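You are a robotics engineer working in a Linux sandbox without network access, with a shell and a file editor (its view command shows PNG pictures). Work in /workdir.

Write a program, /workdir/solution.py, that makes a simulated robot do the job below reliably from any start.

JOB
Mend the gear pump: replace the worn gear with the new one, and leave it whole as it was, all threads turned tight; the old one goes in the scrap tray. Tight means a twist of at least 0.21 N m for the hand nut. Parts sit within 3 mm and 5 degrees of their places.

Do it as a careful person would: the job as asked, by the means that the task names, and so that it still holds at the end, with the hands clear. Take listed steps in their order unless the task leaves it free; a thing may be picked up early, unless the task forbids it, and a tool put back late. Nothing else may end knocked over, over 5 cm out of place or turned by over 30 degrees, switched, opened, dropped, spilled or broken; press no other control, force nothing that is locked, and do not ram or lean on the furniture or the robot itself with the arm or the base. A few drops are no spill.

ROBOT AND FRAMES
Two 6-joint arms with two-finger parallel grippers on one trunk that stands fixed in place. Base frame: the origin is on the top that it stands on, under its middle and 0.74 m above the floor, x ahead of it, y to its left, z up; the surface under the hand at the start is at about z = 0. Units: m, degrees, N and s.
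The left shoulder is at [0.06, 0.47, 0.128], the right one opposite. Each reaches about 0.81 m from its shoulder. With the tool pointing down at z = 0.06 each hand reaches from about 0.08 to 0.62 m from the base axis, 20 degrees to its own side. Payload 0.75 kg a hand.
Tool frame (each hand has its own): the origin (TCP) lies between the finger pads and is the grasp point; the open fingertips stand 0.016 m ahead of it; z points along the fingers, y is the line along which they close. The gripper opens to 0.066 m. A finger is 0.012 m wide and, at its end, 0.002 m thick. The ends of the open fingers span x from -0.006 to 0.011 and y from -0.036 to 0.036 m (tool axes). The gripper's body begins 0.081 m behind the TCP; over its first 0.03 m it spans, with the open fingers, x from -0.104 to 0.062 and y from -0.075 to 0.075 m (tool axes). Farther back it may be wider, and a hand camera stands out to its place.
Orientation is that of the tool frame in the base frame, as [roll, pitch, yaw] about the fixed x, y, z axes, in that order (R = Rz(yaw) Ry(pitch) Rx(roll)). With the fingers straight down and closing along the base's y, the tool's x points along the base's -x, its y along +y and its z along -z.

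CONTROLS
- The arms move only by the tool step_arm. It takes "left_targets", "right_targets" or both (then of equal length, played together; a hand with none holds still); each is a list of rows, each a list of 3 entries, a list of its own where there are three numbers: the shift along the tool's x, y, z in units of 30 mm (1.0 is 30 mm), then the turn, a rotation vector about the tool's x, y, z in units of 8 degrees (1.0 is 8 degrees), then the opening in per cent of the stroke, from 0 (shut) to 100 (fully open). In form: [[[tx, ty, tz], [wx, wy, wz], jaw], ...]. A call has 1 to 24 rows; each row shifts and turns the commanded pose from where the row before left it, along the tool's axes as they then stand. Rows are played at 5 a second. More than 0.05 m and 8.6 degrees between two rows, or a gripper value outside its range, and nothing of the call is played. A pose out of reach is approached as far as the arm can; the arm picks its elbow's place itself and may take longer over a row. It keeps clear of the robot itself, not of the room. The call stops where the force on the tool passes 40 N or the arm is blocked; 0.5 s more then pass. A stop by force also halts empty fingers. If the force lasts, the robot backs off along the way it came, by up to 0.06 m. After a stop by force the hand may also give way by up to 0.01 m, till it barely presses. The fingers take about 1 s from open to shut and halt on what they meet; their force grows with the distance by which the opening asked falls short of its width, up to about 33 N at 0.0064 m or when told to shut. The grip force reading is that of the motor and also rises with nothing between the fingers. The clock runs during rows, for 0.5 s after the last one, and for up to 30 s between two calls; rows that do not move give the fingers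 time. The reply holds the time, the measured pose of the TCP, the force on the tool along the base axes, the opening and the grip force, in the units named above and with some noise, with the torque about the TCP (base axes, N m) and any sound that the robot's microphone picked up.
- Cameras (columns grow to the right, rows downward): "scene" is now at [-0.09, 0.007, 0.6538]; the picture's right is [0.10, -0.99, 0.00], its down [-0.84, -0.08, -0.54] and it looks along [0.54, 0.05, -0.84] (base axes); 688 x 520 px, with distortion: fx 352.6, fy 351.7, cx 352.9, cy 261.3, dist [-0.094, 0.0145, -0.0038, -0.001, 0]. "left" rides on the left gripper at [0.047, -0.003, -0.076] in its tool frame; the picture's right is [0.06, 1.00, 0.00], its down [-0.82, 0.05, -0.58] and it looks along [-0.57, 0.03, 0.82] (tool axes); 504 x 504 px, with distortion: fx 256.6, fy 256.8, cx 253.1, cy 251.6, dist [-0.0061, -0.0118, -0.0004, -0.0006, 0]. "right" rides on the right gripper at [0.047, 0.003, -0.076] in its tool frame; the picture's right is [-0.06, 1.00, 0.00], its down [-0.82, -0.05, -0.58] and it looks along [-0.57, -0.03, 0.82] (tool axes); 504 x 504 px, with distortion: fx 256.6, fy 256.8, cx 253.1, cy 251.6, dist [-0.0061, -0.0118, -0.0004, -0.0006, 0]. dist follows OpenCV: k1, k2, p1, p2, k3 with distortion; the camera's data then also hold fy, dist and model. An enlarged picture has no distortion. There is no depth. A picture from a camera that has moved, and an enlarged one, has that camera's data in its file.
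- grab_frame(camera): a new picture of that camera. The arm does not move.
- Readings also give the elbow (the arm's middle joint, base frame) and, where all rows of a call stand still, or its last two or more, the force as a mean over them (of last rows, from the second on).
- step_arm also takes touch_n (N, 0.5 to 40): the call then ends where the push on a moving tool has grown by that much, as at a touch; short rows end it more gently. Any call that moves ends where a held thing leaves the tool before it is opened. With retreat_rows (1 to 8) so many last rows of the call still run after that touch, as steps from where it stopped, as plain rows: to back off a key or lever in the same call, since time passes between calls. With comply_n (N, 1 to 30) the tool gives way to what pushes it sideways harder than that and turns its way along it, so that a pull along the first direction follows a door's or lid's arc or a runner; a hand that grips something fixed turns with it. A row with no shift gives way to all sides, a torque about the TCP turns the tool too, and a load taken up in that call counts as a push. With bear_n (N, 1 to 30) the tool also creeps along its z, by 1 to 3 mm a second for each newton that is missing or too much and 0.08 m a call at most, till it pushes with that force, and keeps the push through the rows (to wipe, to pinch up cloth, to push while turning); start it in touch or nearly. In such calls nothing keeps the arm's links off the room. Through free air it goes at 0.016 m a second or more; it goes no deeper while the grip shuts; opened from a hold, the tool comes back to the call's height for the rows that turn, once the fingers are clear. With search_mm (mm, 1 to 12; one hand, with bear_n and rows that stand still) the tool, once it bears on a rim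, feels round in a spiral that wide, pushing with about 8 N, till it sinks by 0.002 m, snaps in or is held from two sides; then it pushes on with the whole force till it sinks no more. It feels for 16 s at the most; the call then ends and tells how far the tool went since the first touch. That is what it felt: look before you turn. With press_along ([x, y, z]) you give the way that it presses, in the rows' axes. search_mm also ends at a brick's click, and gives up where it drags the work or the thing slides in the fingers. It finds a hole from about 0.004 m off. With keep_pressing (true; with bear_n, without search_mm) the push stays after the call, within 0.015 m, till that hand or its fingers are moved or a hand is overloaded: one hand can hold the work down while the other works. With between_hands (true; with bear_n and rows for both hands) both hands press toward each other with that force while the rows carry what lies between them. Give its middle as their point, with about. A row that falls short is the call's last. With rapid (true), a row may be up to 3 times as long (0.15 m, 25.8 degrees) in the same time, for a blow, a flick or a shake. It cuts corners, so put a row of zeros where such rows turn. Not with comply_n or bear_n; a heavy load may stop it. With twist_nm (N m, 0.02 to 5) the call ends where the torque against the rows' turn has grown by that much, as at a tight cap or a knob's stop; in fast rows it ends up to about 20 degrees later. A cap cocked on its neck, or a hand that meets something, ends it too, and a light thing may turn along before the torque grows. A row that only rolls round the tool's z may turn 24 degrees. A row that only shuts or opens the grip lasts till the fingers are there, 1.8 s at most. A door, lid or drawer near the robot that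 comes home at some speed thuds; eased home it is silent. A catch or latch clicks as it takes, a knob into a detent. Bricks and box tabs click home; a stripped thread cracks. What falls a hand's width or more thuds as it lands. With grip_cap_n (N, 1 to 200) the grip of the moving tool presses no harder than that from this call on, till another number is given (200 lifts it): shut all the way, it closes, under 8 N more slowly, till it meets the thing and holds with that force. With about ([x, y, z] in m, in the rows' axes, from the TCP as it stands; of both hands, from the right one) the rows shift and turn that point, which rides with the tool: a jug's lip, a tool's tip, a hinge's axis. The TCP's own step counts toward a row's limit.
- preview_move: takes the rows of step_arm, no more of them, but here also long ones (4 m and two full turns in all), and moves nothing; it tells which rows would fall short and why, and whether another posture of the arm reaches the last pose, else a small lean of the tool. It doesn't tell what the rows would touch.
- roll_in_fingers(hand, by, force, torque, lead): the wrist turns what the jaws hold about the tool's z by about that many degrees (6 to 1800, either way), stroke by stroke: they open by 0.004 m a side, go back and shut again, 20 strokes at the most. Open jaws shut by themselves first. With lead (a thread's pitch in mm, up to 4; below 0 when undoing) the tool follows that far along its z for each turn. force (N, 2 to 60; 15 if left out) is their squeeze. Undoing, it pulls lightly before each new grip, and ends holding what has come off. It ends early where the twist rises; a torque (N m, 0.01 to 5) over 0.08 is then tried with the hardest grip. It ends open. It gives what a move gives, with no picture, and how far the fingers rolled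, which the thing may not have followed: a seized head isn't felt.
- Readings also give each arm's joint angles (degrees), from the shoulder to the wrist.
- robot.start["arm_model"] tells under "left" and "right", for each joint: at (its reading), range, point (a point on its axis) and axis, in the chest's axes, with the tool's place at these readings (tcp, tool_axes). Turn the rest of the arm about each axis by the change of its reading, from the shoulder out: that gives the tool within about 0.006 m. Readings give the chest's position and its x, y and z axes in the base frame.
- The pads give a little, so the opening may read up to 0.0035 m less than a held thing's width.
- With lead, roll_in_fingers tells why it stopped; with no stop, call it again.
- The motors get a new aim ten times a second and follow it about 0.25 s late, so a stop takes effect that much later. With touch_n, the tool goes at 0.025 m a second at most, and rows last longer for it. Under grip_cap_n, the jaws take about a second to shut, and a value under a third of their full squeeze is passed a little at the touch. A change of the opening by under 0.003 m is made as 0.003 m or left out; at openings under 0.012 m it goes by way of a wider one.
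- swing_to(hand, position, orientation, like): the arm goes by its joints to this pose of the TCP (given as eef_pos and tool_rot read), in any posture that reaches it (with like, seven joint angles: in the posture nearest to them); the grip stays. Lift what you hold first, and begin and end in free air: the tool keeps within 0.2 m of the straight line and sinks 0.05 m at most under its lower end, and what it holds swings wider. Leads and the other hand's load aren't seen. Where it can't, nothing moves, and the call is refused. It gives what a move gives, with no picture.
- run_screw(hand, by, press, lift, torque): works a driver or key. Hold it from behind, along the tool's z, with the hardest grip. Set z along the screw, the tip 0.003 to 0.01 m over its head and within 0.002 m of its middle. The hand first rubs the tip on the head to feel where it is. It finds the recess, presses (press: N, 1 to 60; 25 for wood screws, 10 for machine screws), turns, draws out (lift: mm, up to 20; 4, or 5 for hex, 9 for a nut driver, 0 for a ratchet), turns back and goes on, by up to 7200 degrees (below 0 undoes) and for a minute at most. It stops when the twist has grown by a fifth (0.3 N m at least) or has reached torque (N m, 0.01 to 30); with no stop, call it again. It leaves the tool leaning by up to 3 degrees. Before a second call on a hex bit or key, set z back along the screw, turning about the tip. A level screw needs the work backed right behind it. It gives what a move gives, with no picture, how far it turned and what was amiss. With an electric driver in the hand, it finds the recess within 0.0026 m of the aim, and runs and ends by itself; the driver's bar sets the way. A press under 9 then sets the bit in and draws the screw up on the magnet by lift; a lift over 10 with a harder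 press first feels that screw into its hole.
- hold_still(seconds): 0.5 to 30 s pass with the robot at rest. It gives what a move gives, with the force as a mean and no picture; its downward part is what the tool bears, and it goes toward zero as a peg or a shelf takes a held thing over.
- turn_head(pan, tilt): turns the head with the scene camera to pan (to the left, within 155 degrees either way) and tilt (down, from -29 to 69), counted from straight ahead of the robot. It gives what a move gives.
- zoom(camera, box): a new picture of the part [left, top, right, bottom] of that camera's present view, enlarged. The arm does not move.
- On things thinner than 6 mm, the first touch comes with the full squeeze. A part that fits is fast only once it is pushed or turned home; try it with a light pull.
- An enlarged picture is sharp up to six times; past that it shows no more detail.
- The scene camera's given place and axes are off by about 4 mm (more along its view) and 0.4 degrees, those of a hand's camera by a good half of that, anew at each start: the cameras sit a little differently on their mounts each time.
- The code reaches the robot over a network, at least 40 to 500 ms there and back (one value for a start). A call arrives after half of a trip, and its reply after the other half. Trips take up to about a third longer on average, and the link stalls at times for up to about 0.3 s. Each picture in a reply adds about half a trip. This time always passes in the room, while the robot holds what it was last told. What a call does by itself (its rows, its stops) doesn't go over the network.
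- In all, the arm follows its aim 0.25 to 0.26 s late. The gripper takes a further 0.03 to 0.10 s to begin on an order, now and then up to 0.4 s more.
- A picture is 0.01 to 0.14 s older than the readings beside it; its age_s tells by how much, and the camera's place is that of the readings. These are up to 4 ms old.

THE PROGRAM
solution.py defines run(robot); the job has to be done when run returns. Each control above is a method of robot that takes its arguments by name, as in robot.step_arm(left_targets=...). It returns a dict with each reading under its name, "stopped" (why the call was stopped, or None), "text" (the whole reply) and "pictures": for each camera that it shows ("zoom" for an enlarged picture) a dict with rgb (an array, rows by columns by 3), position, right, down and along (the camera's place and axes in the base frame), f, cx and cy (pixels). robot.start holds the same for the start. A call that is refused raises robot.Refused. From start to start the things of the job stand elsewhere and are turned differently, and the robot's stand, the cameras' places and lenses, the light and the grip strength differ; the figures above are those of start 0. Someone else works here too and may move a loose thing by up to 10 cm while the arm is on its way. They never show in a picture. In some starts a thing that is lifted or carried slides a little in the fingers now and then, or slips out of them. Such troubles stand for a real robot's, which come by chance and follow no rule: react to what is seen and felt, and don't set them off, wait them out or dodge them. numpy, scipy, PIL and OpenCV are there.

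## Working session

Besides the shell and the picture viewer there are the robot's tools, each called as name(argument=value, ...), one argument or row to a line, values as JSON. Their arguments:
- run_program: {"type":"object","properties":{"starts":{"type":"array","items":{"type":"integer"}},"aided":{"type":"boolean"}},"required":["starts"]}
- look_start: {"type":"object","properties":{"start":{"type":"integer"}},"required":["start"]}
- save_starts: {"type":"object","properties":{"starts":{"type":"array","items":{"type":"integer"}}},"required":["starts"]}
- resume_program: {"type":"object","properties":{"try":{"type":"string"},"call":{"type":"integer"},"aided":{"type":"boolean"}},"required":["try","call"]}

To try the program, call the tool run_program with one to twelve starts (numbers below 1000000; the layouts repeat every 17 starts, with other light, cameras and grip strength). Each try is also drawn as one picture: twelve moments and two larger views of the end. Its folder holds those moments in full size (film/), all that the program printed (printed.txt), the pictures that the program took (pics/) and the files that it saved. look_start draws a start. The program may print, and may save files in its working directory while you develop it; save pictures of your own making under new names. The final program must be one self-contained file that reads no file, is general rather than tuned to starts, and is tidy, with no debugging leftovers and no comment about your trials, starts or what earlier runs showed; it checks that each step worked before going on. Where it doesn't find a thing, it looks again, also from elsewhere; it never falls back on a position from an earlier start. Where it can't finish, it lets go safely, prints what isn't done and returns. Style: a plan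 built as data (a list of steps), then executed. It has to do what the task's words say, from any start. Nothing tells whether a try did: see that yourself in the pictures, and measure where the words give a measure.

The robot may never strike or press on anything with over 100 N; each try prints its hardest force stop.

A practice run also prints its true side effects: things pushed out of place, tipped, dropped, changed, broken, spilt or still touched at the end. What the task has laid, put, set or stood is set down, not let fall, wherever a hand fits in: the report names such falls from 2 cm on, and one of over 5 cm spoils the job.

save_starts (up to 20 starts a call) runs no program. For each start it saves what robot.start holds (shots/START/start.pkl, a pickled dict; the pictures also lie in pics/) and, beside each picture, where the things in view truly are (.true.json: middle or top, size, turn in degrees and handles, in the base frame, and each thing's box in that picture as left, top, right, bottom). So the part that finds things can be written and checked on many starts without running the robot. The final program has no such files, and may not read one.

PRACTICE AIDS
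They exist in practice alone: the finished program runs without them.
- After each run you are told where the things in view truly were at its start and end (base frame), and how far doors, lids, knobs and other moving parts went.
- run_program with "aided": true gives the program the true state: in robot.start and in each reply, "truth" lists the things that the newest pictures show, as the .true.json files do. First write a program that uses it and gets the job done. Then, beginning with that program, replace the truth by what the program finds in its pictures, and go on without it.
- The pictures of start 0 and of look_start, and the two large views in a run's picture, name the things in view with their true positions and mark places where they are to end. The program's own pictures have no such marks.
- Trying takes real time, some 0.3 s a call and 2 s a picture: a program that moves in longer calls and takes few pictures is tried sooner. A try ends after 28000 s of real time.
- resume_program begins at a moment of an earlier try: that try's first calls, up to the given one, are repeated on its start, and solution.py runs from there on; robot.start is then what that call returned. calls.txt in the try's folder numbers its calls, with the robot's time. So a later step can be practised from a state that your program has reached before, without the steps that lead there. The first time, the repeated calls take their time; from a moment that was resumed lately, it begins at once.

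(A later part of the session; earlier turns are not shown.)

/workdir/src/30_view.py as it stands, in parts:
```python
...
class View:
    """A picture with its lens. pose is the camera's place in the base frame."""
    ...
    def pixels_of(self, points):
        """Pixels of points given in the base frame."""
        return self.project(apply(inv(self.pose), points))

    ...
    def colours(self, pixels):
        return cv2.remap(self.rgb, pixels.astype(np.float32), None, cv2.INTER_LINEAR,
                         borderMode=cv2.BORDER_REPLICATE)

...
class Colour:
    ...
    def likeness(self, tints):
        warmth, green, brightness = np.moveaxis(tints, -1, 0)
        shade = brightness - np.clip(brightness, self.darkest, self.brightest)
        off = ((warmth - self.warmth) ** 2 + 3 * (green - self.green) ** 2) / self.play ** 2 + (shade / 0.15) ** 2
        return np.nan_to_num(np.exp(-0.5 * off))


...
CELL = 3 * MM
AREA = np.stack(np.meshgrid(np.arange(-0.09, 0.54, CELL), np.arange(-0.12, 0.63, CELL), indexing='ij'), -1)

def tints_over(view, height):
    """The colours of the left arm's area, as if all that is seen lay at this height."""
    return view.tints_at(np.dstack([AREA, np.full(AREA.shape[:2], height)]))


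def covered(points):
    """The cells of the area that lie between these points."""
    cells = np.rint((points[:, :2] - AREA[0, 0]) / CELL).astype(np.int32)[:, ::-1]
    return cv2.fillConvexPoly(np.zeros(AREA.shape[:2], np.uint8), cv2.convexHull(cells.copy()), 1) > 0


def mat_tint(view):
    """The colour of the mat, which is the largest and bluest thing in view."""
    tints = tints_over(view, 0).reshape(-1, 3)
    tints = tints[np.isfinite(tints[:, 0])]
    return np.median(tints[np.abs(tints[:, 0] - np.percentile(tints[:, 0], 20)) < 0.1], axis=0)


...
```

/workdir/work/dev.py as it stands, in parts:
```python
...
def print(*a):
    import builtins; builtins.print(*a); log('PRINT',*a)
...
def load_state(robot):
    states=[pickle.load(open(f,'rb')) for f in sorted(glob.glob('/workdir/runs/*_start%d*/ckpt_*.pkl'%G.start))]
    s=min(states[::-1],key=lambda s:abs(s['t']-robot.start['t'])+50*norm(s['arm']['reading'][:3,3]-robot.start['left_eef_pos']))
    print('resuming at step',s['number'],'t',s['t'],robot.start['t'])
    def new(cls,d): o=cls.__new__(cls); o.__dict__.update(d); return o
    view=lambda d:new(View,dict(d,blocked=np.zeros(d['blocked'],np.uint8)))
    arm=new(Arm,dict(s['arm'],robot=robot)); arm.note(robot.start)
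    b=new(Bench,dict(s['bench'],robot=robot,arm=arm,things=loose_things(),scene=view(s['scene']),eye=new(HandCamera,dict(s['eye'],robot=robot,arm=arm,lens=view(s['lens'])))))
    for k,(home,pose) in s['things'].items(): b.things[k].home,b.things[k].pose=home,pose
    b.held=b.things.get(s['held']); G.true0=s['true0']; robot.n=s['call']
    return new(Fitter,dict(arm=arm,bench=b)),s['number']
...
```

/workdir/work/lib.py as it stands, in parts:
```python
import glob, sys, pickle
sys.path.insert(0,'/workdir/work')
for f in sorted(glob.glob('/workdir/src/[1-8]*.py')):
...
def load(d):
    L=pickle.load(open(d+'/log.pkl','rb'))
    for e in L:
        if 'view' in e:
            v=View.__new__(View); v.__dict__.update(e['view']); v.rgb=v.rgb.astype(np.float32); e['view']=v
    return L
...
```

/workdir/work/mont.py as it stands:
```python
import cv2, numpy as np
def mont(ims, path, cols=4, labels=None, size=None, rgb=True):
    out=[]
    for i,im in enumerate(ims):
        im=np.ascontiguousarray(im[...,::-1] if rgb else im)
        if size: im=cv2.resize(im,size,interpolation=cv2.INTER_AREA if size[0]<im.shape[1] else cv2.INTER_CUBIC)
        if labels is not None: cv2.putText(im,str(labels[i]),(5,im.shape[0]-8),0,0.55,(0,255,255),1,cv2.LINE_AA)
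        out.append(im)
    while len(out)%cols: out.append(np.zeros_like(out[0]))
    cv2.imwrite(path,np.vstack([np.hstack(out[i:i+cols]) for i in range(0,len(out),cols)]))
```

```bash
cd /workdir; cut -c1-220 runs/014_start1/calls.log | tail -n +18
```

```text
  > locate
8 zoom {'camera': 'scene', 'box': [122, 153, 562, 486]}
  > inspect
  > travel
9 step_arm  rows 14 d [ 32.5  111.77  46.63] w [  3.85  -1.07 106.5 ] jaw 66.0
      t 12.4 (27) F [ 0.8 -1.8  6.1] M [ 0.2   0.24 -0.04] open 66.1 grip 0.0 q5 -75.4 tip [  -6.38 -111.43  107.22] yaw -15.4 tilt [-0.52 -1.23]
10 zoom {'camera': 'left', 'box': [158, 63, 315, 220]}
    fit 5 GEAR sup 0.97 n 199 [  -1.32 -111.67    4.43] yaw 3.2 tilt [0.22 0.23]  off [ 0.09 -1.06  4.43 -0.21  0.23 -1.28]
    recognise new gear True
        TRUE new gear [   4. -111.   25.] yaw -177.0 tilt 0 [0.0, 0.05]
PRINT new gear [0.37 0.28 0.  ] 93.45124826613893
  > locate
11 zoom {'camera': 'scene', 'box': [122, 153, 562, 486]}
  > inspect
  > travel
12 step_arm  rows 16 d [-242.96 -174.54   20.48] w [ -0.26   1.88 -15.  ] jaw 66.0
      t 17.7 (37) F [ 0.  -2.3  5.3] M [ 0.28 -0.01 -0.08] open 66.1 grip 0.1 q5 -15.8 tip [-211.98  102.52   92.55] yaw -0.2 tilt [-0.86 -0.89]
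13 zoom {'camera': 'left', 'box': [23, 0, 445, 421]}
    fit 6 TRAY sup 0.85 n 100 [-206.41   95.47   -0.12] yaw -11.5 tilt [-0.14  0.45]  off [ 6.6  -9.5  -0.12 -0.41 -0.23  1.96]
    recognise tray True
        TRUE scrap tray [-206.   97.    4.] yaw -191.0 tilt None None
        TRUE scrap tray [-206.   97.   18.] yaw -191.0 tilt 0 [0.0, 0.035]
PRINT tray [ 0.16  0.07 -0.  ] 78.69962149403774
  > take
  > locate
  > inspect
  > travel
14 step_arm  rows 15 d [238.36 181.98 -21.29] w [ 0.33 -1.84 15.  ] jaw 66.0
      t 22.4 (46) F [ 1.3 -1.8  6.5] M [0.1  0.25 0.02] open 66.1 grip 0.0 q5 -75.5 tip [  -6.41 -111.98  109.9 ] yaw -15.4 tilt [-0.67 -1.08]
15 zoom {'camera': 'left', 'box': [160, 62, 316, 218]}
    fit 7 GEAR sup 0.98 n 200 [  -1.38 -111.79    4.24] yaw 3.2 tilt [0.18 0.23]  off [-0.06 -0.11  4.24 -0.22  0.2   0.02]
    recognise new gear True
        TRUE new gear [   4. -111.   25.] yaw -177.0 tilt 0 [0.0, 0.05]
  > reach_round
16 step_arm  rows 3 d [ 2.27  0.32 47.57] w [ 0.85  0.05 -0.29] jaw 26.0
      t 24.6 (51) F [ 2.2 -1.2  5.3] M [ 0.23  0.2  -0.01] open 25.9 grip 0.1 q5 -75.6 tip [  -4.77 -111.43   61.48] yaw -15.1 tilt [-0.25 -0.25]
17 zoom {'camera': 'left', 'box': [173, 104, 310, 242]}
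    fit 8 GEAR sup 0.88 n 166 [  -1.45 -111.74    5.1 ] yaw 3.2 tilt [0.14 0.21]  off [-0.07  0.05  0.86  0.01 -0.05 -0.  ]
    recognise new gear True
        TRUE new gear [   4. -111.   25.] yaw -177.0 tilt 0 [0.0, 0.05]
18 step_arm  rows 4 d [-0.73  0.04 20.17] w [0.04 0.45 0.32] jaw 26.0
      t 26.9 (56) F [ 1.5 -0.6  6.7] M [ 0.21  0.27 -0.02] open 25.9 grip 0.0 q5 -75.7 tip [  -4.3  -111.33   40.85] yaw -15.4 tilt [ 0.03 -0.22]
  > close_on
19 step_arm  rows 3 d [ 0.14  2.15 -7.38] w [-1.03 -0.28 -0.12] jaw 0.0
      t 28.7 (60) F [ 3.2 -2.2 -0.6] M [-0.19 -0.22  0.03] open 10.5 grip 33.3 q5 -75.7 tip [  -4.3  -111.12   40.45] yaw -15.5 tilt [ 0.03 -0.22]
20 step_arm  rows 4 d [ -1.27   1.64 -28.35] w [-1.11 -0.33  0.23] jaw 0.0
      t 30.4 (64) F [-0.1  0.  -9.3] M [-0.2  -0.21  0.09] open 10.5 grip 33.0 q5 -75.7 tip [  -4.03 -110.48   59.29] yaw -15.4 tilt [0.32 0.21]
  > check_grip
21 zoom {'camera': 'left', 'box': [171, 121, 313, 263]}
    fit 9 GEAR sup 0.79 n 82 [  -0.53 -111.15   24.49] yaw -32.7 tilt [-0.31 -0.87]  off [ 0.68 -0.18  0.93  0.64  0.22  0.12]
    recognise new gear True
        TRUE new gear [   4. -111.   44.] yaw -177.0 tilt 1 [0.019, 0.07]
  > free_spot
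22 zoom {'camera': 'scene', 'box': [122, 153, 562, 486]}
  > lay_down
  > travel
23 step_arm  rows 15 d [-123.45 -101.71   13.87] w [  0.58   1.47 -32.61] jaw 0.0
      t 35.7 (79) F [ 0.7 -1.2  5.8] M [0.2  0.14 0.04] open 10.5 grip 33.4 q5 -17.8 tip [-120.32   -4.28   65.66] yaw 17.0 tilt [-0.28 -1.26]
  > check_grip
24 zoom {'camera': 'left', 'box': [172, 119, 317, 264]}
    fit 10 GEAR sup 0.75 n 79 [-117.48   -3.79   30.27] yaw -0.3 tilt [0.82 0.94]  off [ 0.07 -0.01 -0.77 -0.25  0.11 -0.07]
    recognise new gear True
        TRUE new gear [-118.   -3.   50.] yaw -144.0 tilt 1 [0.024, 0.075]
25 step_arm  rows 5 d [ 1.62  0.73 21.41] w [ 0.66  0.95 -0.2 ] jaw 0.0
      t 38.3 (87) F [ 0.8 -1.3  4.7] M [ 0.26  0.17 -0.07] open 10.5 grip 33.2 q5 -17.8 tip [-117.83   -4.14   43.53] yaw 17.1 tilt [ 0.43 -0.83]
26 step_arm {'touch_n': 8} rows 8 d [-0.68 -1.03 14.64] w [0.09 0.1  0.17] jaw 0.0
      t 40.2 (91) F [-3.2  4.2 -1.6] M [-0.25 -0.16  0.01] open 10.5 grip 32.8 q5 -17.8 tip [-116.97   -3.43   40.92] yaw 17.1 tilt [ 0.6  -0.69]
      STOP stopped in row 5 (left hand): the force on the tool changed by as much as was asked; the commanded pose now lies on the row's line, as far along as the tool got
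PRINT Traceback (most recent call last):
  File "solution.py", line 1522, in run
    G.fitter=fitter; job(fitter,first)
                     ~~~^^^^^^^^^^^^^^
  File "solution.py", line 1546, in job
    fitter.take(gear,lambda t:False); fitter.lay_down(bench.free_spot(gear))
                                      ~~~~~~~~~~~~~~~^^^^^^^^^^^^^^^^^^^^^^^
  File "solution.py", line 1484, in call
    log('  >',name); return fn(self,*a,**k)
                            ~~^^^^^^^^^^^^^
  File "solution.py", line 1198, in lay_down
    raise Trouble('something lies in the way')
<run_path>.Trouble: something lies in the way
```

```bash
cd /workdir; cat > work/fits.py <<'E'
# fits.py run cols size n n n ...   (run may be given anew as an argument containing '_')
import sys,cv2,glob,numpy as np
sys.path.insert(0,'/workdir/work')
a=sys.argv[1:]; cols=int(a[0]); size=int(a[1]); ims=[]
for x in a[2:]:
    if '_' in x: run=glob.glob('/workdir/runs/'+x.replace('_','_start'))[0]; continue
    lo,_,hi=x.partition('-')
    for n in range(int(lo),int(hi or lo)+1):
        im=cv2.imread(f'{run}/fit_{n:04d}.jpg')
        if im is not None: ims.append(cv2.resize(im,(size,size),interpolation=cv2.INTER_AREA))
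while len(ims)%cols: ims.append(np.zeros_like(ims[0]))
cv2.imwrite('/workdir/work/a.png',np.vstack([np.hstack(ims[i:i+cols]) for i in range(0,len(ims),cols)]))
E
python3 work/fits.py 4 420 014_3 4-7 014_1 4 6 8 9; for s in 0 1 8; do echo $s; grep -E "fit|TRUE|STOP" runs/014_start$s/calls.log | cut -c1-150; done
```

```text
0
    fit 1 other sup 0.85 n 508 [268.09 272.55   0.03] yaw 90.1 tilt [-0.42 -0.41]  off [ 4.17 -5.51  0.03 -0.42 -0.41  1.27]
    fit 2 other sup 1.00 n 172 [  0.5   -4.   162.07] yaw 89.9 tilt [-0.81 -1.18]  off [-1.81  1.79  4.12  0.3  -0.12  0.02]
    fit 3 other sup 0.92 n 438 [4.77 7.4  0.58] yaw 0.1 tilt [-1.17 -0.27]  off [ 4.77  7.4   0.58  0.27 -1.17  0.06]
    fit 4 GEAR sup 0.99 n 202 [ 4.34 68.69  0.45] yaw -17.7 tilt [0.21 0.04]  off [ 2.07 -3.96  0.45 -0.11  0.18  0.25]
        TRUE new gear [ 6. 69. 25.] yaw -126.0 tilt 0 [0.0, 0.05]
    fit 5 TRAY sup 0.99 n 133 [-197.78   51.47   -1.11] yaw -10.0 tilt [0.48 0.13]  off [ 4.19 -9.49 -1.11 -0.2   0.45 -1.03]
        TRUE scrap tray [-196.   54.    4.] yaw -190.0 tilt None None
        TRUE scrap tray [-196.   54.   18.] yaw -190.0 tilt 0 [0.0, 0.035]
    fit 6 GEAR sup 1.00 n 202 [ 4.71 68.82  0.09] yaw -17.8 tilt [0.18 0.  ]  off [ 0.31  0.24  0.09 -0.06  0.17 -0.01]
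        TRUE new gear [ 6. 69. 25.] yaw -126.0 tilt 0 [0.0, 0.05]
    fit 7 GEAR sup 0.90 n 163 [ 4.63 69.19  0.12] yaw -17.8 tilt [0.12 0.03]  off [-0.19  0.33  0.02 -0.01 -0.06 -0.03]
        TRUE new gear [ 6. 69. 25.] yaw -126.0 tilt 0 [0.0, 0.05]
    fit 8 GEAR sup 0.81 n 87 [ 5.96 68.91 21.48] yaw -17.7 tilt [-0.1  -0.62]  off [ 0.18 -0.12  0.88  0.66  0.06  0.05]
        TRUE new gear [ 7. 69. 46.] yaw -126.0 tilt 1 [0.021, 0.071]
    fit 9 GEAR sup 0.79 n 84 [-108.54   -4.81   29.87] yaw -0.5 tilt [0.72 0.72]  off [ 0.26 -0.33 -0.63 -0.19 -0.2   0.03]
        TRUE new gear [-108.   -3.   55.] yaw -108.0 tilt 1 [0.03, 0.08]
      STOP stopped in row 7 (left hand): the force on the tool changed by as much as was asked; the commanded pose now lies on the row's line, as far 
    fit 10 GEAR sup 0.93 n 186 [-102.56   -1.66   -0.41] yaw -0.5 tilt [0.19 0.17]  off [ 0.77 -0.29 -0.13 -0.24  0.43 -0.1 ]
        TRUE new gear [-102.   -0.   25.] yaw -108.0 tilt 0 [0.0, 0.05]
    fit 11 GEAR sup 0.96 n 192 [-102.84   -1.77   -0.42] yaw -0.4 tilt [0.25 0.18]  off [-0.28 -0.11 -0.42 -0.18  0.24  0.02]
        TRUE new gear [-102.   -0.   25.] yaw -108.0 tilt 0 [0.0, 0.05]
    fit 12 GEAR sup 0.89 n 171 [-102.53   -1.63   -0.48] yaw -0.4 tilt [0.22 0.24]  off [ 0.31  0.15 -0.06 -0.06 -0.03  0.  ]
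        TRUE new gear [-102.   -0.   25.] yaw -108.0 tilt 0 [0.0, 0.05]
    fit 13 GEAR sup 0.75 n 77 [-101.19    0.87   19.33] yaw -1.3 tilt [-0.57 -1.11]  off [ 0.09  2.21  0.38  1.05 -0.3  -0.21]
        TRUE new gear [-101.    1.   45.] yaw -109.0 tilt 1 [0.019, 0.07]
    fit 14 GEAR sup 0.76 n 79 [-199.2    50.92   37.29] yaw -1.1 tilt [0.79 0.15]  off [ 0.49 -0.37  0.12  0.1  -0.34 -0.17]
        TRUE new gear [-198.   53.   62.] yaw -109.0 tilt 1 [0.037, 0.088]
      STOP stopped in row 8 (left hand): the force on the tool changed by as much as was asked; the commanded pose now lies on the row's line, as far 
    fit 15 GEAR sup 0.96 n 190 [-195.62   53.21    3.51] yaw -0.1 tilt [0.2  0.13]  off [ 1.06 -0.09 -0.45 -0.45  0.19 -0.05]
        TRUE new gear [-194.   55.   29.] yaw -108.0 tilt 0 [0.004, 0.054]
1
    fit 1 other sup 0.91 n 546 [255.38 277.04  -0.02] yaw 90.2 tilt [-0.14 -0.45]  off [ 4.04 -3.38 -0.02 -0.14 -0.45  0.24]
    fit 2 other sup 0.37 n 220 [229.79 283.87   0.  ] yaw 55.9 tilt [-0.05  0.14]  off [ 3.06 -3.71  0.   -0.12  0.09  0.95]
    fit 3 other sup 1.00 n 172 [ -3.34   2.07 168.86] yaw 90.0 tilt [-0.77 -0.6 ]  off [ 1.88 -3.5  -4.14  0.3   0.13 -0.12]
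    fit 4 other sup 0.92 n 431 [2.5  3.25 0.42] yaw -1.4 tilt [-0.89 -2.67]  off [ 2.32  3.38  0.42  2.7  -0.79  1.57]
    fit 5 GEAR sup 0.97 n 199 [  -1.32 -111.67    4.43] yaw 3.2 tilt [0.22 0.23]  off [ 0.09 -1.06  4.43 -0.21  0.23 -1.28]
        TRUE new gear [   4. -111.   25.] yaw -177.0 tilt 0 [0.0, 0.05]
    fit 6 TRAY sup 0.85 n 100 [-206.41   95.47   -0.12] yaw -11.5 tilt [-0.14  0.45]  off [ 6.6  -9.5  -0.12 -0.41 -0.23  1.96]
        TRUE scrap tray [-206.   97.    4.] yaw -191.0 tilt None None
        TRUE scrap tray [-206.   97.   18.] yaw -191.0 tilt 0 [0.0, 0.035]
    fit 7 GEAR sup 0.98 n 200 [  -1.38 -111.79    4.24] yaw 3.2 tilt [0.18 0.23]  off [-0.06 -0.11  4.24 -0.22  0.2   0.02]
        TRUE new gear [   4. -111.   25.] yaw -177.0 tilt 0 [0.0, 0.05]
    fit 8 GEAR sup 0.88 n 166 [  -1.45 -111.74    5.1 ] yaw 3.2 tilt [0.14 0.21]  off [-0.07  0.05  0.86  0.01 -0.05 -0.  ]
        TRUE new gear [   4. -111.   25.] yaw -177.0 tilt 0 [0.0, 0.05]
    fit 9 GEAR sup 0.79 n 82 [  -0.53 -111.15   24.49] yaw -32.7 tilt [-0.31 -0.87]  off [ 0.68 -0.18  0.93  0.64  0.22  0.12]
        TRUE new gear [   4. -111.   44.] yaw -177.0 tilt 1 [0.019, 0.07]
    fit 10 GEAR sup 0.75 n 79 [-117.48   -3.79   30.27] yaw -0.3 tilt [0.82 0.94]  off [ 0.07 -0.01 -0.77 -0.25  0.11 -0.07]
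        TRUE new gear [-118.   -3.   50.] yaw -144.0 tilt 1 [0.024, 0.075]
      STOP stopped in row 5 (left hand): the force on the tool changed by as much as was asked; the commanded pose now lies on the row's line, as far 
    G.fitter=fitter; job(fitter,first)
    fitter.take(gear,lambda t:False); fitter.lay_down(bench.free_spot(gear))
8
    fit 1 other sup 0.91 n 544 [260.31 270.9   -0.05] yaw 90.1 tilt [-0.31 -0.09]  off [ 3.97 -3.74 -0.05 -0.31 -0.09  1.2 ]
    fit 2 other sup 0.29 n 170 [457.37 152.78   0.  ] yaw 66.3 tilt [ 0.32 -0.12]  off [-3.69  6.68  0.    0.34  0.03  3.6 ]
    fit 3 other sup 0.98 n 168 [  0.68  -0.03 171.37] yaw 89.9 tilt [-0.53 -0.96]  off [ 1.18  1.84 -4.84 -0.02  0.03 -0.01]
    fit 4 other sup 0.93 n 442 [ 2.91 -0.35 -0.14] yaw -3.1 tilt [-0.43  0.05]  off [ 2.92 -0.2  -0.14 -0.02 -0.43 -0.06]
    fit 5 GEAR sup 1.00 n 206 [  95.12 -111.56    0.05] yaw 0.1 tilt [0.15 0.5 ]  off [ 6.22 -2.71  0.05 -0.5   0.15  0.06]
        TRUE new gear [  95. -109.   25.] yaw -216.0 tilt 0 [0.0, 0.05]
    fit 6 TRAY sup 0.87 n 110 [-176.92   85.82   -0.54] yaw 27.1 tilt [-0.86 -0.39]  off [-2.38 -6.45 -0.54 -0.05 -0.95  0.1 ]
        TRUE scrap tray [-178.   86.    4.] yaw -153.0 tilt None None
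        TRUE scrap tray [-178.   86.   18.] yaw -153.0 tilt 0 [0.0, 0.035]
    fit 7 GEAR sup 0.99 n 201 [  94.94 -111.94    0.12] yaw 0.0 tilt [0.2  0.55]  off [-0.18 -0.38  0.12 -0.55  0.2  -0.02]
        TRUE new gear [  95. -109.   25.] yaw -216.0 tilt 0 [0.0, 0.05]
    fit 8 GEAR sup 0.85 n 152 [  95.15 -111.09    0.32] yaw 0.1 tilt [0.16 0.59]  off [ 0.21  0.85  0.21 -0.04 -0.04  0.05]
        TRUE new gear [  95. -109.   25.] yaw -216.0 tilt 0 [0.0, 0.05]
    fit 9 GEAR sup 0.79 n 82 [  94.68 -111.38   21.17] yaw 0.1 tilt [-0.1   0.03]  off [-0.39  0.49  0.53  0.68 -0.2  -0.07]
        TRUE new gear [  94. -110.   46.] yaw -216.0 tilt 1 [0.02, 0.071]
    fit 10 GEAR sup 0.73 n 76 [-122.23  -25.63   29.87] yaw 0.1 tilt [0.37 1.24]  off [ 0.6  -0.41 -0.19 -0.31 -0.13  0.09]
        TRUE new gear [-123.  -25.   54.] yaw -216.0 tilt 1 [0.028, 0.079]
      STOP stopped in row 6 (left hand): the force on the tool changed by as much as was asked; the commanded pose now lies on the row's line, as far 
    fit 11 GEAR sup 0.96 n 190 [-118.56  -24.02    0.87] yaw -0.3 tilt [0.36 0.48]  off [ 1.    0.58 -0.71 -0.12  0.96 -0.07]
        TRUE new gear [-118.  -23.   25.] yaw -216.0 tilt 0 [0.0, 0.05]
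    fit 12 GEAR sup 0.99 n 199 [-118.32  -23.98    0.72] yaw -0.4 tilt [0.4  0.43]  off [ 0.25  0.04  0.72 -0.43  0.4  -0.04]
        TRUE new gear [-118.  -23.   25.] yaw -216.0 tilt 0 [0.0, 0.05]
    fit 13 GEAR sup 0.88 n 166 [-118.22  -23.57    0.72] yaw -0.4 tilt [0.41 0.48]  off [ 0.1   0.41  0.01 -0.05  0.01  0.02]
        TRUE new gear [-118.  -23.   25.] yaw -216.0 tilt 0 [0.0, 0.05]
    fit 14 GEAR sup 0.76 n 82 [-116.18  -21.6    22.13] yaw -0.3 tilt [0.08 0.34]  off [ 0.52  0.93  0.31  0.01 -0.09  0.11]
        TRUE new gear [-116.  -21.   47.] yaw -216.0 tilt 0 [0.021, 0.072]
    fit 15 GEAR sup 0.69 n 74 [-178.79   83.88   37.26] yaw -0.0 tilt [0.88 0.51]  off [ 0.72  0.11  0.18 -0.02 -0.26  0.06]
        TRUE new gear [-179.   84.   60.] yaw -216.0 tilt 1 [0.035, 0.086]
    fit 16 GEAR sup 0.87 n 90 [-178.8    84.     36.52] yaw -0.1 tilt [0.77 0.46]  off [ 0.73  0.25 -0.56  0.02 -0.37 -0.  ]
        TRUE new gear [-179.   84.   60.] yaw -216.0 tilt 1 [0.035, 0.086]
      STOP stopped in row 8 (left hand): the force on the tool changed by as much as was asked; the commanded pose now lies on the row's line, as far 
    fit 17 GEAR sup 0.94 n 187 [-175.11   85.73    5.35] yaw -0.3 tilt [0.44 0.38]  off [ 0.65 -0.51 -0.13 -0.49  0.4   0.01]
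        TRUE new gear [-175.   86.   29.] yaw -216.0 tilt 0 [0.004, 0.054]
```

View /workdir/work/a.png

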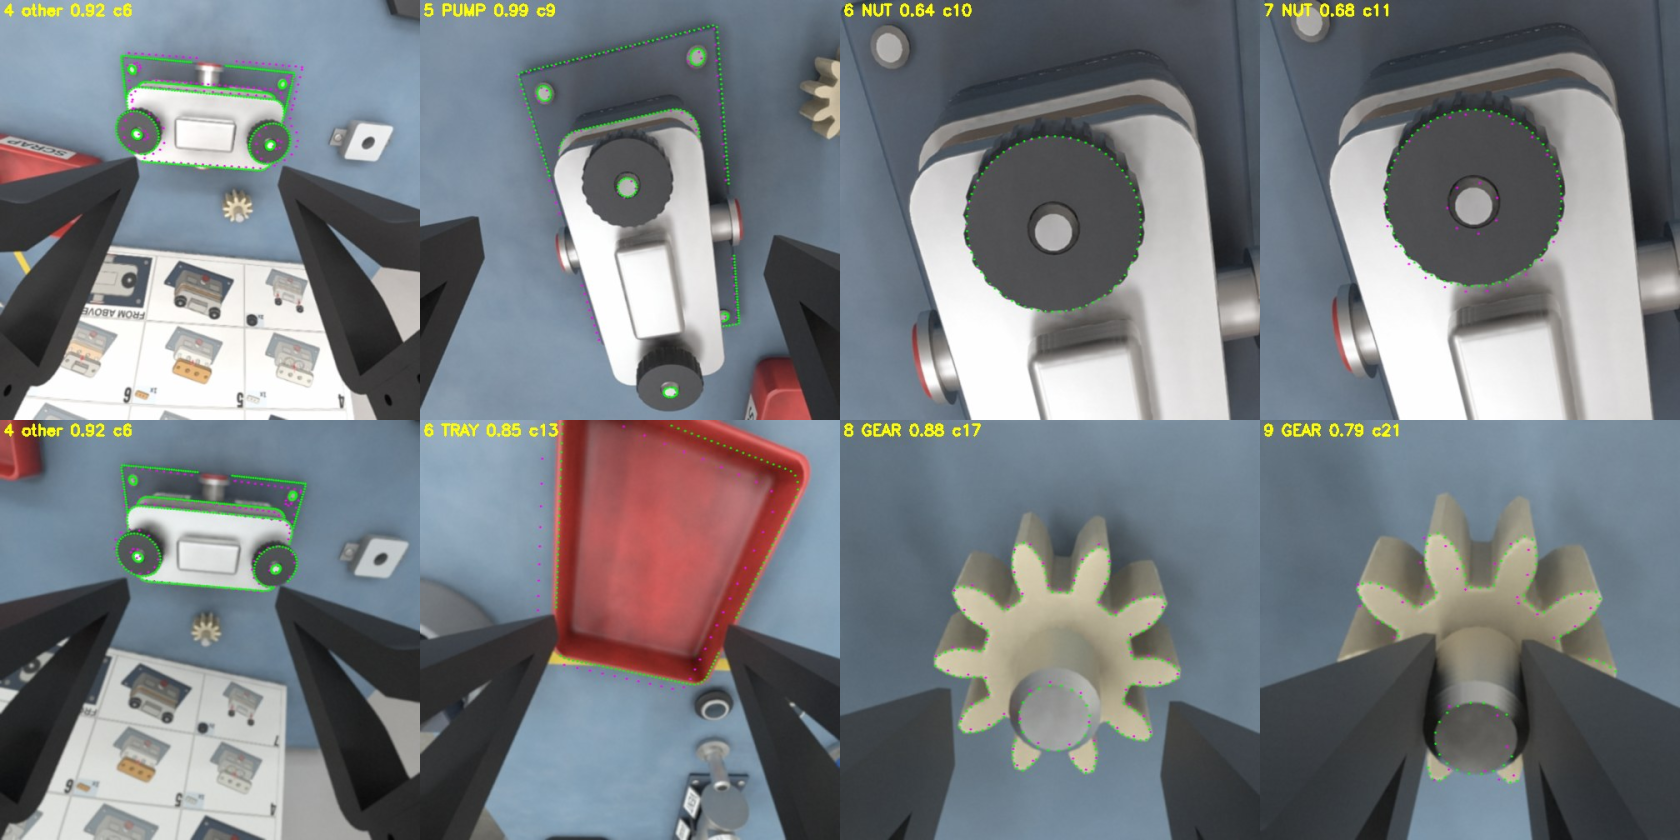

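```bash
cd /workdir; cat > work/t21.py <<'E'
from lib import *
ims=[]
for k in range(17):
    s=pickle.load(open(f'/workdir/shots/{k}/start.pkl','rb')); v=View(s['pictures']['scene']); v.mat=mat_tint(v)
    t=tints_over(v,0)
    paper=Colour(0.3,0,0.5,2,0.15).likeness(t)>0.4
    paper=ndimage.binary_closing(paper,iterations=2)
    lab,n=ndimage.label(paper); big=lab==np.bincount(lab.ravel())[1:].argmax()+1
    print(k,np.nanmedian(t[big],0),big.sum(),AREA[big].min(0),AREA[big].max(0))
    im=np.clip(v.colours(v.pixels_of(np.dstack([AREA,0*AREA[...,0]]))),0,255).astype(np.uint8)
    h=covered(AREA[big]); im[h&~ndimage.binary_erosion(h)]=(255,0,255); im[paper&~h]=(0,255,0)
    ims.append(im[::-1,::-1].copy())
mont(ims,'work/a.png',6,[str(i) for i in range(17)],(300,300))
E
sed -i 's/np.arange(-0.09, 0.54, CELL)/np.arange(-0.09, 0.6, CELL)/' src/30_view.py; python3 work/t21.py
```

```text
0 [ 0.36 -0.01  0.59] 3774 [0.45 0.04] [0.59 0.54]
1 [ 0.34 -0.02  0.51] 4016 [ 0.41 -0.01] [0.59 0.46]
2 [ 0.34 -0.01  0.5 ] 3109 [0.45 0.02] [0.59 0.49]
3 [ 0.36 -0.01  0.57] 3719 [0.46 0.06] [0.59 0.54]
4 [ 0.36 -0.01  0.52] 3508 [0.46 0.  ] [0.59 0.47]
5 [ 0.36 -0.01  0.53] 4769 [0.44 0.13] [0.59 0.62]
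6 [ 0.35 -0.01  0.51] 5856 [0.41 0.08] [0.59 0.59]
7 [ 0.36 -0.01  0.55] 3420 [ 0.44 -0.03] [0.59 0.45]
8 [ 0.36 -0.01  0.55] 2781 [0.45 0.  ] [0.59 0.46]
9 [ 0.34 -0.01  0.51] 4799 [0.43 0.08] [0.59 0.56]
10 [ 0.35 -0.01  0.51] 2978 [ 0.41 -0.05] [0.59 0.4 ]
11 [ 0.36 -0.01  0.57] 4954 [ 0.43 -0.08] [0.59 0.42]
12 [ 0.36 -0.02  0.54] 5738 [ 0.38 -0.11] [0.59 0.4 ]
13 [ 0.35 -0.01  0.54] 5657 [ 0.38 -0.11] [0.59 0.37]
14 [ 0.35 -0.01  0.54] 3846 [0.45 0.01] [0.59 0.49]
15 [ 0.38 -0.01  0.58] 5678 [ 0.41 -0.03] [0.59 0.47]
16 [ 0.35 -0.01  0.58] 4682 [0.39 0.11] [0.59 0.62]
```

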